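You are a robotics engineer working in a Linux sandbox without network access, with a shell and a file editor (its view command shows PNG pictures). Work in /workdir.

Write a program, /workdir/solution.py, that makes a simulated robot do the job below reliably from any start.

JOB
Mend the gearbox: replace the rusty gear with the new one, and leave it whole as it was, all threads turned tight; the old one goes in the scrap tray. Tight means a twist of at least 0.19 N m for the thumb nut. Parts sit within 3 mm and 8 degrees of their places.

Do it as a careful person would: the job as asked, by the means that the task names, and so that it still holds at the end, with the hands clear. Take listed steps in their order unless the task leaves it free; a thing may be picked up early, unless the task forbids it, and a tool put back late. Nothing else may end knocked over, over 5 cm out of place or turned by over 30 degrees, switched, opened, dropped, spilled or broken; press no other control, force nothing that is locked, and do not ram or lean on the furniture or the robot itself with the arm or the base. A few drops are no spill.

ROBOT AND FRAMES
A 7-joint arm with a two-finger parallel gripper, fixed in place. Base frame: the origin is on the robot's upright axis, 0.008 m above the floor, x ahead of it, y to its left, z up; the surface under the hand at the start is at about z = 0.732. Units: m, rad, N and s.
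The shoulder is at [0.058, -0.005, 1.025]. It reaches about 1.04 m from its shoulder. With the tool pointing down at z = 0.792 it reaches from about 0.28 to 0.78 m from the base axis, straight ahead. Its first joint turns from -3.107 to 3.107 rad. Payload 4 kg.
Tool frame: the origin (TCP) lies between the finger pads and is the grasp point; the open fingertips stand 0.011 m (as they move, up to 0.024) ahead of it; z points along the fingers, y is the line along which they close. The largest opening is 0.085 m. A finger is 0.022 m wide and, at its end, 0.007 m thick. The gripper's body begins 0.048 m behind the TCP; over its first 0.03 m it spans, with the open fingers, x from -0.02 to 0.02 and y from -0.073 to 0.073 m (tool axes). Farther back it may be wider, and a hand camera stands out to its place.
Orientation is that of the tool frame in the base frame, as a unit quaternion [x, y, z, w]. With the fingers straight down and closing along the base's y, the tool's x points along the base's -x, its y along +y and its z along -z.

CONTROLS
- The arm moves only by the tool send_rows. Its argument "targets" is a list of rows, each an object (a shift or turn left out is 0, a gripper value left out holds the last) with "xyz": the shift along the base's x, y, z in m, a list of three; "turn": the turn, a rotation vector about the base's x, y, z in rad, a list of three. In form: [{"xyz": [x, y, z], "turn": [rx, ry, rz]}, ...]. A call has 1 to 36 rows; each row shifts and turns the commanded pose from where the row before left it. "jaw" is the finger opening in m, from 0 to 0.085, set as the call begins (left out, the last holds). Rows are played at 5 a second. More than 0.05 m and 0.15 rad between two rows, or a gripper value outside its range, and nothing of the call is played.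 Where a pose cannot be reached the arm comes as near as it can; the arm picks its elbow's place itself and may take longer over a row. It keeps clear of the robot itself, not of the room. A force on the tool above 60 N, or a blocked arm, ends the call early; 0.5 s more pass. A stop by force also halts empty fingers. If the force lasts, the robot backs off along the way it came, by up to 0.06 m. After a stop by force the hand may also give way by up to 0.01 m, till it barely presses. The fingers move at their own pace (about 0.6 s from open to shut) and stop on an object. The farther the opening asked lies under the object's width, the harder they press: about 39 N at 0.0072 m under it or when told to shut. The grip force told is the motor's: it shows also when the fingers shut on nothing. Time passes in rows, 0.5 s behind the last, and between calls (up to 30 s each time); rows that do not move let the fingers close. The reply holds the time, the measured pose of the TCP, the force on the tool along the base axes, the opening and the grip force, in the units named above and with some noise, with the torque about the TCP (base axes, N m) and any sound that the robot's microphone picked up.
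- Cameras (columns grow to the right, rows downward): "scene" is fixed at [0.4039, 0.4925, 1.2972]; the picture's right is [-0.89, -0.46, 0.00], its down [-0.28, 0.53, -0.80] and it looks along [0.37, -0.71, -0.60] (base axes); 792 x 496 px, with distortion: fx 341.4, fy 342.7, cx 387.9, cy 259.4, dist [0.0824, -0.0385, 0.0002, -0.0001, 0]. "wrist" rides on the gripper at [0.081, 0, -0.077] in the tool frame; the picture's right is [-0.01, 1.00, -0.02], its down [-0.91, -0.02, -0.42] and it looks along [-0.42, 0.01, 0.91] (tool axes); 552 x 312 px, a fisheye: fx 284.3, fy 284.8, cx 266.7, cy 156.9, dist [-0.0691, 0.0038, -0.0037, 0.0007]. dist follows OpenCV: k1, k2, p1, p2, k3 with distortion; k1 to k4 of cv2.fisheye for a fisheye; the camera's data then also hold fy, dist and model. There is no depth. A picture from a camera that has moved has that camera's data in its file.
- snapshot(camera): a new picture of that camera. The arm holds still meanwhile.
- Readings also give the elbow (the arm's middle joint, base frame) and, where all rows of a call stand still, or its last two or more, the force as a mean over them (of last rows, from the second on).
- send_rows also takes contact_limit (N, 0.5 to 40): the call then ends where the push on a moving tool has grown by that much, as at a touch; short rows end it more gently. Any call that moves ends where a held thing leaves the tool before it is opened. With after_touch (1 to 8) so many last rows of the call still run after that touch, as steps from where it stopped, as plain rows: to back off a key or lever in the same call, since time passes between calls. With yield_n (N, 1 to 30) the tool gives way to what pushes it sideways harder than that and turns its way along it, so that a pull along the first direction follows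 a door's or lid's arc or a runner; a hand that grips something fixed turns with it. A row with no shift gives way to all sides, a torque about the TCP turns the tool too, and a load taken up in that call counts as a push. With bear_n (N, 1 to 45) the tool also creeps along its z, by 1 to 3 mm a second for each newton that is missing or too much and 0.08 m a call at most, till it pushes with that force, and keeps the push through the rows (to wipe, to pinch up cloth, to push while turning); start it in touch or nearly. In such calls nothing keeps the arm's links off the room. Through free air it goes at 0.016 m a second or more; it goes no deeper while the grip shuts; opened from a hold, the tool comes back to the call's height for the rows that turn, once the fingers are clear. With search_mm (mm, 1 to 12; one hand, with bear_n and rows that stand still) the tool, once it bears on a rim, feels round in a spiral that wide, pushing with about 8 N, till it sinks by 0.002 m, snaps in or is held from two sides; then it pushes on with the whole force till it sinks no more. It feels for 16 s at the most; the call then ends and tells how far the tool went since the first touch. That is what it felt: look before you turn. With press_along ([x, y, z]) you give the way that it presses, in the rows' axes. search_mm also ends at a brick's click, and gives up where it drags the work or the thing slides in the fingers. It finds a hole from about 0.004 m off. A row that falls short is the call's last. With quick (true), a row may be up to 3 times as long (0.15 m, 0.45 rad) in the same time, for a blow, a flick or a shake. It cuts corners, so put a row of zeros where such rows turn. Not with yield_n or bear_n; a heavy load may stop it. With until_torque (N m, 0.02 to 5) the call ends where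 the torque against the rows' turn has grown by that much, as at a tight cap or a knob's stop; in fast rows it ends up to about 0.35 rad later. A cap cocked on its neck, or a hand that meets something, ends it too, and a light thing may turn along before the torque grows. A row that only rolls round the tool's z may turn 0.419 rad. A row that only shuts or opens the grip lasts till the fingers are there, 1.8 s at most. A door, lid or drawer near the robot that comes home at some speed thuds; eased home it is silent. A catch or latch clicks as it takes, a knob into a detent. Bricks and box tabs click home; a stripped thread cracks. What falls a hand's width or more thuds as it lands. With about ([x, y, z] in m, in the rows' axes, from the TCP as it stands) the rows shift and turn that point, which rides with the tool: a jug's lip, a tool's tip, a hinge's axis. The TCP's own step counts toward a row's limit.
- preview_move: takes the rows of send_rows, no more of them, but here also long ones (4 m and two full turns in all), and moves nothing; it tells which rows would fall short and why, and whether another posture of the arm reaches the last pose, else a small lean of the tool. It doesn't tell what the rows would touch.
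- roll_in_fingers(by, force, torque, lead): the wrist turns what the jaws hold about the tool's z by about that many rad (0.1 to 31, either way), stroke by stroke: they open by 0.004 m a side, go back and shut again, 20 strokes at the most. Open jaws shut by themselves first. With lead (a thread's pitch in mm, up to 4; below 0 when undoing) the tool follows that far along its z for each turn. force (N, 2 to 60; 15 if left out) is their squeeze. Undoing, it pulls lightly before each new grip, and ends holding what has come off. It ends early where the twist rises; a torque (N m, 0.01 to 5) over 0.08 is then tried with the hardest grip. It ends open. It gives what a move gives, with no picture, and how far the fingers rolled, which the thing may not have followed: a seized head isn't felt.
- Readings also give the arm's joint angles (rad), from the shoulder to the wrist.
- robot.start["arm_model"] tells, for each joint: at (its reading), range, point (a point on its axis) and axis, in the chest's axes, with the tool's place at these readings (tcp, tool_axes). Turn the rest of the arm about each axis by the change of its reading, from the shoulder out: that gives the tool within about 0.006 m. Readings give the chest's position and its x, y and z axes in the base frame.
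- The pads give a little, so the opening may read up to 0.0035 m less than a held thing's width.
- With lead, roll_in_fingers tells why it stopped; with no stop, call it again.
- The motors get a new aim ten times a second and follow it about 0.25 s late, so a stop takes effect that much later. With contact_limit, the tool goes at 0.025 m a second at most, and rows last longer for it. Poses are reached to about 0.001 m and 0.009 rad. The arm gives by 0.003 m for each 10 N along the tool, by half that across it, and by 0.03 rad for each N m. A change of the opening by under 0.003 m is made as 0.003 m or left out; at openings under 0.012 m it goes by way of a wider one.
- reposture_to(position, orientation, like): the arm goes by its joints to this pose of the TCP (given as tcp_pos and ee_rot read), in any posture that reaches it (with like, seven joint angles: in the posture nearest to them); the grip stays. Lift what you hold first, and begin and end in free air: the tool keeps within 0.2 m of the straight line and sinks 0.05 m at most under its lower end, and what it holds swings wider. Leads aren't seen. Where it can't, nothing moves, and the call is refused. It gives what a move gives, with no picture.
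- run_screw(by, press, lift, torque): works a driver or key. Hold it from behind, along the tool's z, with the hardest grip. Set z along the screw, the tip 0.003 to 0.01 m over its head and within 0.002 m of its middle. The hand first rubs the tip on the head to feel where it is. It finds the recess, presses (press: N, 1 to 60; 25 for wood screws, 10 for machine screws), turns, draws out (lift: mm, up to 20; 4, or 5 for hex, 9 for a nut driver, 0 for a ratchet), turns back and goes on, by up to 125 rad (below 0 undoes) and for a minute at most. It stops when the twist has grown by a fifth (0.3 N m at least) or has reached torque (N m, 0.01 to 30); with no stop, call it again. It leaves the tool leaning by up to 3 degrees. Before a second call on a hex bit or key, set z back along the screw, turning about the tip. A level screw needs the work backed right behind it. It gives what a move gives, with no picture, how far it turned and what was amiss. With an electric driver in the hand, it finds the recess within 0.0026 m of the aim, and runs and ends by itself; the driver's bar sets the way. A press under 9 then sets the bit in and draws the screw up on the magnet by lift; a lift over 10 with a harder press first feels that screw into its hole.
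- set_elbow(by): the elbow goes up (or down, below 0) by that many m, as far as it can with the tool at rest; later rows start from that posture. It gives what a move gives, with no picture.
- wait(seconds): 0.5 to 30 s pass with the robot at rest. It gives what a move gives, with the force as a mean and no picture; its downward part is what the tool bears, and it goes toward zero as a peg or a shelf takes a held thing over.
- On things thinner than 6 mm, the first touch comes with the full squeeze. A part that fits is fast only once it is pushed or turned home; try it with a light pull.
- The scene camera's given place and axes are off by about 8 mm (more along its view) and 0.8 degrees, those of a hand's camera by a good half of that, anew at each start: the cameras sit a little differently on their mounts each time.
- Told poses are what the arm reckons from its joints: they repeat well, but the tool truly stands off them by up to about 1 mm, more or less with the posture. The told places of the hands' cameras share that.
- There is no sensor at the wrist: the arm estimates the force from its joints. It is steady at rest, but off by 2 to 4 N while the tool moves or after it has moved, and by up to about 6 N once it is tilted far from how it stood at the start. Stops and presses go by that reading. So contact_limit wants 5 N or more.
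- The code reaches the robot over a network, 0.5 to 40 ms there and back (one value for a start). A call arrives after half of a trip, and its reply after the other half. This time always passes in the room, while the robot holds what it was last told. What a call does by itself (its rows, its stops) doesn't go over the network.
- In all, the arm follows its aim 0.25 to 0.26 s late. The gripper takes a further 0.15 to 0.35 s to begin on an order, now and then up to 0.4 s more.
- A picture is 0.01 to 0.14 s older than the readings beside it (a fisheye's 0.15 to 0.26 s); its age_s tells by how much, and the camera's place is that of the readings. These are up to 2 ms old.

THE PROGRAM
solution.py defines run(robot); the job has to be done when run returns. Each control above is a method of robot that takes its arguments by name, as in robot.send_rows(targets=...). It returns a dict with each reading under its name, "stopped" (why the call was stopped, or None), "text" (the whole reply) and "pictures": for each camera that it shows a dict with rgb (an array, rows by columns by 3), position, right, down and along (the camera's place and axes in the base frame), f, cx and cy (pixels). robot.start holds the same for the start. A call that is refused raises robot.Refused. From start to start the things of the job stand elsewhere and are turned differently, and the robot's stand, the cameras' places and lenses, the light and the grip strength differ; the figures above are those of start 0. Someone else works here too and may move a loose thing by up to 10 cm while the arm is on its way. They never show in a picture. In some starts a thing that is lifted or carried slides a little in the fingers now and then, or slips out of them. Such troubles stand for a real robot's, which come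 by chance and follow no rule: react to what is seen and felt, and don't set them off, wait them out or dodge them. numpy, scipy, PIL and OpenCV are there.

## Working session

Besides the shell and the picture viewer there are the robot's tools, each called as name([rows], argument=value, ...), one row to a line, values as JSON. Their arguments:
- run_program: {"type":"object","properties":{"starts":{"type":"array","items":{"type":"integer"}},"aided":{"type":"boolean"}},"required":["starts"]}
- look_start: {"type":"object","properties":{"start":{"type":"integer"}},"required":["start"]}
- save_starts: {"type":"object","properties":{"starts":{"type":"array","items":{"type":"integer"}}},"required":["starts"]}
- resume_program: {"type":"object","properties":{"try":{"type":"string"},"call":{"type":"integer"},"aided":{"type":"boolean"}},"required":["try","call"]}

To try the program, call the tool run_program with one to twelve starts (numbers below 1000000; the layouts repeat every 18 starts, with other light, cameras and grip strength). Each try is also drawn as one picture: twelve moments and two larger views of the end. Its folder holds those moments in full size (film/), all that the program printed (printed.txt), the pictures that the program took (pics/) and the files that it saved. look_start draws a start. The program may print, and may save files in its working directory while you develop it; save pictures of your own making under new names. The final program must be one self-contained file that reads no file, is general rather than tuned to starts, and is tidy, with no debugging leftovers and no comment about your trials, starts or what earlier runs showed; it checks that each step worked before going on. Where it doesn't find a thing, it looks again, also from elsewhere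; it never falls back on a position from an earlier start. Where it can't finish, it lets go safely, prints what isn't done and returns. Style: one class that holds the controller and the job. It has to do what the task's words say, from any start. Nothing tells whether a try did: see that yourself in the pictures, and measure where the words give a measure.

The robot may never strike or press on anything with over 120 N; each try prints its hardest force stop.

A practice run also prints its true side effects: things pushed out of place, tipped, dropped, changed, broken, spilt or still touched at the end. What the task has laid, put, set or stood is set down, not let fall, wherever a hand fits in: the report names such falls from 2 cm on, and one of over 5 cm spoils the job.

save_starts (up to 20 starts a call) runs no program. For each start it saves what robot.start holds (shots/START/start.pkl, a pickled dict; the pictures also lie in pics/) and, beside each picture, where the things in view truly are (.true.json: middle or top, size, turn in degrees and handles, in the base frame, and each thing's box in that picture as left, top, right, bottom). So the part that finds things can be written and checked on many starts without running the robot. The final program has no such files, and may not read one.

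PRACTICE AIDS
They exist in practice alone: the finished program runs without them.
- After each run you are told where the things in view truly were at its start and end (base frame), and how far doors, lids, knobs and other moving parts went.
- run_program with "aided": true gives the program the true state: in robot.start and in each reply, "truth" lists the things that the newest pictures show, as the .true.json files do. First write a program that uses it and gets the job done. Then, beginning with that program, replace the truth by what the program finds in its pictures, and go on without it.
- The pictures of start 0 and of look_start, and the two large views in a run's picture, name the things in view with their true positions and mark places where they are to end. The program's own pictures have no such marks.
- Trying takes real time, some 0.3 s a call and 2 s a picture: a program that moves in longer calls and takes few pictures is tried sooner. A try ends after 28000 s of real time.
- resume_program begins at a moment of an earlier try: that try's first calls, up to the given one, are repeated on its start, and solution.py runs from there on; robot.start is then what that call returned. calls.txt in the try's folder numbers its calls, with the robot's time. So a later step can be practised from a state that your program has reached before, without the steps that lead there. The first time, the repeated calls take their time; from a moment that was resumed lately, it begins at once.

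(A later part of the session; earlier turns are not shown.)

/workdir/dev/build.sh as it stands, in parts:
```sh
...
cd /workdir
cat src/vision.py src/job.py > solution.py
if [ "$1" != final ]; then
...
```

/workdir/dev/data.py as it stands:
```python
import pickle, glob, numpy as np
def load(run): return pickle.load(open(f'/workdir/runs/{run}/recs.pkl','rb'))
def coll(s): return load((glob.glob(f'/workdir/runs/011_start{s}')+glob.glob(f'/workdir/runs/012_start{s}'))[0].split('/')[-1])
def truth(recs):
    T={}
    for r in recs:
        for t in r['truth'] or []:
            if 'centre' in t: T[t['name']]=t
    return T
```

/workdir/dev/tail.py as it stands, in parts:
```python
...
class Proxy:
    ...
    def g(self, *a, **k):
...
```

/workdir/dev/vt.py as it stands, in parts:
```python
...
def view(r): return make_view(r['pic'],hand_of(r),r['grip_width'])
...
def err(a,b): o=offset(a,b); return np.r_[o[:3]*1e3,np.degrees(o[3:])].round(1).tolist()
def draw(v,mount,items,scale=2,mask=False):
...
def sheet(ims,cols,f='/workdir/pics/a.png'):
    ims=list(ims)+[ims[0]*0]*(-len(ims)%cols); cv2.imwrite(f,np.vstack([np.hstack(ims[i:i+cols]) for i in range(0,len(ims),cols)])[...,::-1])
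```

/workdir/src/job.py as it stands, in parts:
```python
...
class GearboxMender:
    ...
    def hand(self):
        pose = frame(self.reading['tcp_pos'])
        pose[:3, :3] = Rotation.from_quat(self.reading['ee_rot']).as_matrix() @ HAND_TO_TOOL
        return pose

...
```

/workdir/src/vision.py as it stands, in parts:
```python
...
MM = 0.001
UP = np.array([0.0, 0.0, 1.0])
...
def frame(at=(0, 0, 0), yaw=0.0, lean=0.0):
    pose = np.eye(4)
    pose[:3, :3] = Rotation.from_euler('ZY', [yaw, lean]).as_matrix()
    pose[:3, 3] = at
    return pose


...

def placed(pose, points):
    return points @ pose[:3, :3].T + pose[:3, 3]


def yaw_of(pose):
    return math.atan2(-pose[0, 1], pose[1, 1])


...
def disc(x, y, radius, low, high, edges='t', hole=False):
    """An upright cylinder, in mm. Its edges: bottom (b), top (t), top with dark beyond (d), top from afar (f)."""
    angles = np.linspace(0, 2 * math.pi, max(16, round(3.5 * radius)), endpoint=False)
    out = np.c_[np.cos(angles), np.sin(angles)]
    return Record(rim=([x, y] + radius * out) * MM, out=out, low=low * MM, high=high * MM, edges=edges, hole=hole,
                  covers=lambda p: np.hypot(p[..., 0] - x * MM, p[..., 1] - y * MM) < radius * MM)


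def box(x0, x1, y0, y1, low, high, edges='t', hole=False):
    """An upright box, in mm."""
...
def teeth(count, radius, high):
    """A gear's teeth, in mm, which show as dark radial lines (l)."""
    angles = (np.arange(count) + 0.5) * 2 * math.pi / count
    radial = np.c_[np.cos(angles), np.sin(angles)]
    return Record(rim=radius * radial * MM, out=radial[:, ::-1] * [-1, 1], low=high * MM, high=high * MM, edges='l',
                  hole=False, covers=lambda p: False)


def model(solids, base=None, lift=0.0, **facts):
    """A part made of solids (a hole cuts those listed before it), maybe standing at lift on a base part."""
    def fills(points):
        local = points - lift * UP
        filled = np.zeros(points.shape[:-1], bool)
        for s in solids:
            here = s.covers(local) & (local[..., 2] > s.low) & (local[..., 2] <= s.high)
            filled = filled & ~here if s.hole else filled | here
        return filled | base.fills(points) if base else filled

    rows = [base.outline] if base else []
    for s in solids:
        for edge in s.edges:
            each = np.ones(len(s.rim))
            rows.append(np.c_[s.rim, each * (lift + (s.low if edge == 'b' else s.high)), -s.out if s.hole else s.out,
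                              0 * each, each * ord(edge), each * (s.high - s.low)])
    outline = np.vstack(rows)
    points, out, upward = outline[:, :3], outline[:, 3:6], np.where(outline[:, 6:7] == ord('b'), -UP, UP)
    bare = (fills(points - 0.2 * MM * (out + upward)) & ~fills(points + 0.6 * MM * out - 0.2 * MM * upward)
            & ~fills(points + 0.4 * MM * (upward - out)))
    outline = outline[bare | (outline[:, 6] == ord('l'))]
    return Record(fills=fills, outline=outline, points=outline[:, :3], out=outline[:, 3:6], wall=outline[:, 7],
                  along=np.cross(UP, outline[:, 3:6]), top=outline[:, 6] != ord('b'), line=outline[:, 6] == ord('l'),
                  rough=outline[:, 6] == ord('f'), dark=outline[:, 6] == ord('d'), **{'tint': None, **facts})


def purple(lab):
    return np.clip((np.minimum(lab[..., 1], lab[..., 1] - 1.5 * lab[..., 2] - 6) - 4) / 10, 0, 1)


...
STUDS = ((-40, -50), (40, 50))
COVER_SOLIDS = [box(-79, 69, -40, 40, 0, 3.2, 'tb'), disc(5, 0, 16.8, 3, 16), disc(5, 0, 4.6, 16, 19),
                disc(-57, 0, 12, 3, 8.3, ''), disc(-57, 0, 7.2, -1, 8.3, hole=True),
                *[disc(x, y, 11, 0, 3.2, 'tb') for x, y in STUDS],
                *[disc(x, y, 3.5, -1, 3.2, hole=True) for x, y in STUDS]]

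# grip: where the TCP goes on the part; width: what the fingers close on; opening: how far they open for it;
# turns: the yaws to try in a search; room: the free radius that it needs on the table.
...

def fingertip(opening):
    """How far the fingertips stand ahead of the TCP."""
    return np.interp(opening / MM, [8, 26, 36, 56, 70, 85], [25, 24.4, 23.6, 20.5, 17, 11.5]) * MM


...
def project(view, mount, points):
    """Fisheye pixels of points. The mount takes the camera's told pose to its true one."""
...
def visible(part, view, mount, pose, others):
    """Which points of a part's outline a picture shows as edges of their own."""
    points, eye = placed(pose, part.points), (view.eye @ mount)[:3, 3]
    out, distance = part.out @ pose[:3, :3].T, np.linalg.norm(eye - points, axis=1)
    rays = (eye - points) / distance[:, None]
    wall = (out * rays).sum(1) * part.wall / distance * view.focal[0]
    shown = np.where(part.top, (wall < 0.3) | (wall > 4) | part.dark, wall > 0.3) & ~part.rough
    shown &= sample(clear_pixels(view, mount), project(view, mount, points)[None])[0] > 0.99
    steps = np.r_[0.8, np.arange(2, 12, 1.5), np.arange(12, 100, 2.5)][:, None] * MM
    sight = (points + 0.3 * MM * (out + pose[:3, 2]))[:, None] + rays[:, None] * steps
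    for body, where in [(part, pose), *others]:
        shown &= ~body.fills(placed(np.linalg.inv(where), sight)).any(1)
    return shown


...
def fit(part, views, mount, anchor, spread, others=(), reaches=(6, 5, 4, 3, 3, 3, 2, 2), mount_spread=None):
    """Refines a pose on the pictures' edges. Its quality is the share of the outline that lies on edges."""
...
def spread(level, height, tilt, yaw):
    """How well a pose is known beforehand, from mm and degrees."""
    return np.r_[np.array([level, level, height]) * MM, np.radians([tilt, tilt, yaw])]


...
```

View /workdir/pics/a.png

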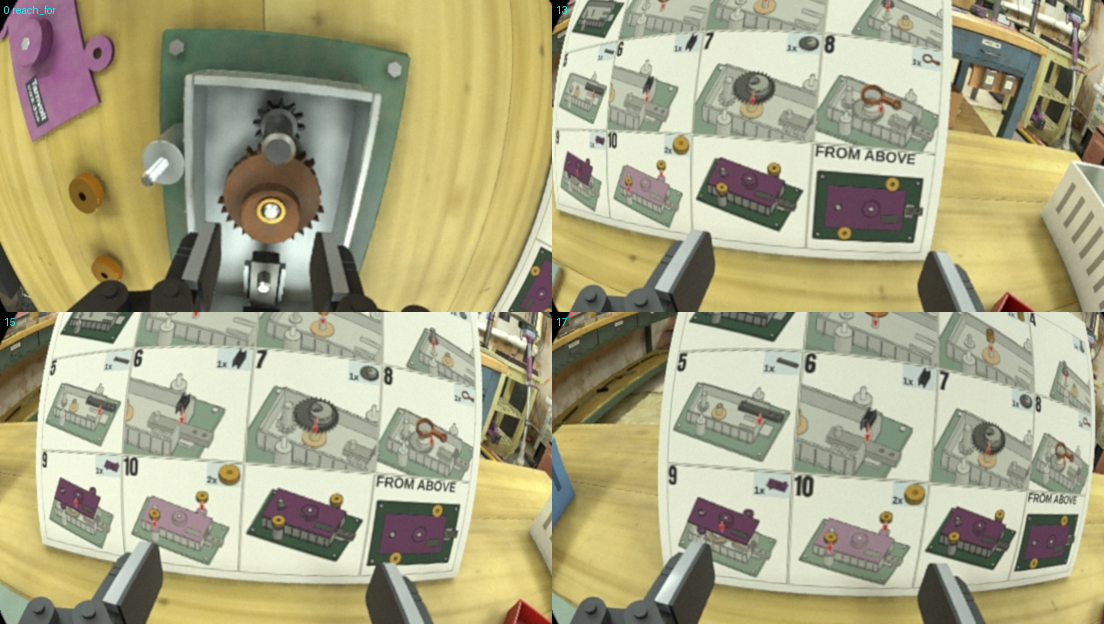

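```bash
cd /workdir && python3 - <<'E'
import re
p='src/vision.py'; s=open(p).read()
def sub(a,b,n=1):
    global s
    assert s.count(a)>=1,a
    s=s.replace(a,b) if n==0 else s.replace(a,b,n)
sub('''def placed(pose, points):
    return points @ pose[:3, :3].T + pose[:3, 3]
''','''def placed(pose, points):
    return points @ pose[:3, :3].T + pose[:3, 3]


def placed_each(poses, points):
    return points @ poses[:, :3, :3].transpose(0, 2, 1) + poses[:, None, :3, 3]
''')
a=s.index('    rows = [base.outline] if base else []'); b=s.index('def purple')
s=s[:a]+'''    def summit(points):
        height = np.full(points.shape[:-1], -1.0)
        for s in solids:
            height = np.where(s.covers(points), s.low if s.hole else np.maximum(height, s.high), height)
        return height

    rows = [base.outline] if base else []
    for s in solids:
        for edge in s.edges:
            each = np.ones(len(s.rim))
            rows.append(np.c_[s.rim, each * (lift + (s.low if edge == 'b' else s.high)), -s.out if s.hole else s.out,
                              0 * each, each * ord(edge), each * (s.high - s.low)])
    outline = np.vstack(rows)
    points, out, facing = outline[:, :3], outline[:, 3:6], np.where(outline[:, 6:7] == ord('b'), -UP, UP)
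    bare = (fills(points - 0.2 * MM * (out + facing)) & ~fills(points + 0.6 * MM * out - 0.2 * MM * facing)
            & ~fills(points + 0.4 * MM * (facing - out))) | (outline[:, 6] == ord('l'))
    outline, points, out, facing, kind = outline[bare], points[bare], out[bare], facing[bare], outline[bare, 6]
    return Record(fills=fills, summit=summit, outline=outline, points=points, out=out, facing=facing,
                  along=np.cross(facing, out), core=points - 1.4 * MM * (out + facing), wall=outline[:, 7],
                  top=kind != ord('b'), line=kind == ord('l'), rough=kind == ord('f'), dark=kind == ord('d'),
                  **{'tint': None, 'turns': [0.0], **facts})


def held_by(x, middle, tcp, width, opening):
    """How a part is gripped, in mm: by a round face about x, its middle and the TCP at these heights."""
    return dict(pinch=np.array([x, 0, middle]) * MM, grip=np.array([x, 0, tcp]) * MM, width=width * MM,
                opening=opening * MM)


'''+s[b:]
a=s.index('# grip: where the TCP'); b=s.index('def fingertip')
s=s[:a]+'''# tint: the colour of the face at that height; turns: the yaws to try in a search; room: the free radius that the
# part needs on the table.
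OPEN_CASE = model([box(-100, 100, -65, 65, 0, 8, 'tb'), box(-79, 69, -39.7, 39.7, 8, 42.5),
                   box(-75.2, 65.2, -36.3, 36.3, 10, 42.5, hole=True), disc(-57, 0, 5.9, 10, 58.6),
                   disc(-57, 0, 12, 10, 27, ''), disc(-20, 0, 4, 10, 39, ''), box(22, 108, -8, 8, 16, 27, ''),
                   *[disc(x, y, 10.5, 8, 42.3) for x, y in STUDS], *[disc(x, y, 2.5, 42, 60.7) for x, y in STUDS]])
SHUT_CASE = model(COVER_SOLIDS, OPEN_CASE, 42.5 * MM, tint=purple, face=45.7 * MM, turns=np.radians(range(0, 360, 4)))
COVER = model(COVER_SOLIDS, tint=purple, face=3.2 * MM, turns=np.radians(range(0, 360, 3)), room=0.1,
              **held_by(5, 11, 30.5, 33.2, 48))
NUT = model([disc(0, 0, 7, 0, 6, 'b'), disc(0, 0, 13, 6, 15, 'tb'), disc(0, 0, 3.2, 0, 15, 'db', hole=True)],
            room=0.055, **held_by(0, 10.5, 27, 25.4, 36))
ROD = model([disc(0, 0, 20, 0, 8, 'tb'), box(15, 42, -4.5, 4.5, 0, 8), disc(46, 0, 8.6, 0, 8, 'tb'),
             disc(0, 0, 16, -1, 8, hole=True), disc(46, 0, 4.7, -1, 8, hole=True)],
            turns=np.radians(range(0, 360, 4)), room=0.075, **held_by(0, 5, 25, 39.6, 44))
GEAR = model([disc(0, 0, 25.5, 0, 7, 'f'), disc(0, 0, 24, 0, 8, ''), teeth(30, 25.3, 7.2), disc(6, 0, 15, 8, 17.9, 'd'),
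              disc(0, 0, 6.45, -1, 17.9, 'd', hole=True)], tint=grey, face=7 * MM, turns=np.radians(range(0, 360, 15)),
             room=0.06, **held_by(6, 13.5, 33.5, 30.1, 38))
RUSTY_GEAR = model([disc(0, 0, 25.5, 0, 7, 'f'), disc(0, 0, 23, 0, 8), disc(6, 0, 15, 8, 17.9),
                    disc(0, 0, 6.45, -1, 17.9, hole=True)], turns=GEAR.turns, room=0.06,
                   **held_by(6, 13.5, 33.5, 30.1, 38))
WASHER = model([disc(0, 0, 15, 0, 3, 'tb'), disc(0, 0, 4.4, 0, 3, hole=True)], room=0.055,
               **held_by(0, 2, 24, 29.8, 38))
BUSH = model([disc(0, 0, 6.4, 0, 20, 'tb'), disc(0, 0, 4.4, 0, 20, 'tb', hole=True)], room=0.05,
             **held_by(0, 12, 30, 12.4, 24))
TRAY = model([box(-54.8, 54.8, -54.8, 54.8, 0, 25, 'tb'), box(-52, 52, -52, 52, 3, 25, '', hole=True)], tint=red,
             face=3 * MM, turns=np.radians(range(0, 90, 4)))


'''+s[b:]
sub('''    out, distance = part.out @ pose[:3, :3].T, np.linalg.norm(eye - points, axis=1)
''','''    out, facing = part.out @ pose[:3, :3].T, part.facing @ pose[:3, :3].T
    distance = np.linalg.norm(eye - points, axis=1)
''')
sub("np.where(part.top, (wall < 0.3)","np.where((facing * rays).sum(1) > 0, (wall < 0.3)")
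sub("0.3 * MM * (out + pose[:3, 2])","0.3 * MM * (out + facing)")
open(p,'w').write(s)
E
cat > dev/t10.py <<'E'
from vt import *
ims=[]
def crop(v,m,part,pose,o,h=70):
    im=draw(v,m,[(part,pose,o)],2); p=(project(v,m,pose[:3,3]+.008*UP)*2).round().astype(int); im=np.pad(im,((200,200),(200,200),(0,0)))
    p=np.clip(p,0,[1100,620])+200; return im[p[1]-2*h:p[1]+2*h,p[0]-2*h:p[0]+2*h]
for s in (0,2,3,5,7,10,14,16):
    R=load(f'016_start{s}')
    i=[i for i,r in enumerate(R) if r['held']=='old gear'][0]; out=[]
    for r in R[i-1],R[i]:
        v=view(r); m=r['mount']; case=r['case']; seat=case@frame((-.02,0,.019))
        pose=v.hand@r['in_hand'] if r['held'] else seat; o=[] if r['held'] else [(OPEN_CASE,case),(BUSH,seat)]
        q=[]
        for rr in (22.5,23,23.5,24,24.5):
            P=model([disc(0, 0, rr, 0, 8), disc(6, 0, 15, 8, 17.9),disc(0, 0, 6.45, -1, 17.9, hole=True)])
            q.append(round(float(fit(P,[v],m,pose,spread(1,.3,.05,1),o).quality),2))
        out.append(q)
        if s in (0,7): ims.append(crop(v,m,RUSTY_GEAR,fit(RUSTY_GEAR,[v],m,pose,spread(1,.3,.05,1),o).pose,o))
    print(s,out)
for run,i in (('018_start10',7),('018_start10',8),('019_start10',8),('019_start10',2)):
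    r=load(run)[i]; v=view(r); m=r['mount']; case=r['case']; w,b=case@frame((-.02,0,.016)),case@frame((-.02,0,.019)); o=[(OPEN_CASE,case),(GEAR,v.hand@r['in_hand'])]
    f=fit(WASHER,[v],m,w,spread(.7,2,1,4),o+[(BUSH,b)]); g=fit(BUSH,[v],m,b,spread(.7,2,1,4),o+[(WASHER,w)]); print(run,i,f.quality,err(w,f.pose),g.quality,err(b,g.pose))
    if run[:3]=='018': ims+=[crop(v,m,WASHER,f.pose,o+[(BUSH,b)]),crop(v,m,BUSH,g.pose,o+[(WASHER,w)])]
sheet(ims,4)
E
cd dev && python3 t10.py
```

```text
0 [[0.42, 0.43, 0.54, 0.81, 0.77], [0.59, 0.72, 0.62, 0.56, 0.36]]
2 [[0.47, 0.49, 0.55, 0.8, 0.76], [0.37, 0.68, 0.58, 0.58, 0.61]]
3 [[0.36, 0.42, 0.51, 0.73, 0.74], [0.51, 0.61, 0.76, 0.76, 0.6]]
5 [[0.39, 0.45, 0.48, 0.74, 0.69], [0.63, 0.78, 0.79, 0.63, 0.56]]
7 [[0.41, 0.46, 0.54, 0.79, 0.69], [0.54, 0.74, 0.76, 0.54, 0.29]]
10 [[0.45, 0.46, 0.56, 0.79, 0.75], [0.45, 0.7, 0.72, 0.7, 0.48]]
14 [[0.52, 0.58, 0.66, 0.85, 0.74], [0.5, 0.74, 0.8, 0.78, 0.63]]
16 [[0.53, 0.58, 0.6, 0.86, 0.8], [0.64, 0.79, 0.81, 0.79, 0.58]]
018_start10 7 0.8 [0.4, 0.5, 0.5, -0.0, 0.0, 0.0] 0.0 [0.3, -0.0, 1.0, 0.0, 0.0, 0.0]
018_start10 8 1.0 [0.2, 1.0, -1.8, -0.3, 0.2, 0.0] 0.8222222222222222 [-0.2, 0.2, 1.1, 0.3, 0.1, 0.0]
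019_start10 8 0.7 [0.3, -0.2, 1.0, 0.1, 0.1, 0.0] 0.0 [-0.0, 0.0, 0.0, 0.0, 0.0, 0.0]
019_start10 2 0.13333333333333333 [-0.6, -0.1, -1.8, 0.0, -0.1, -0.0] 0.0 [-0.0, 0.0, 0.0, 0.0, 0.0, 0.0]
```

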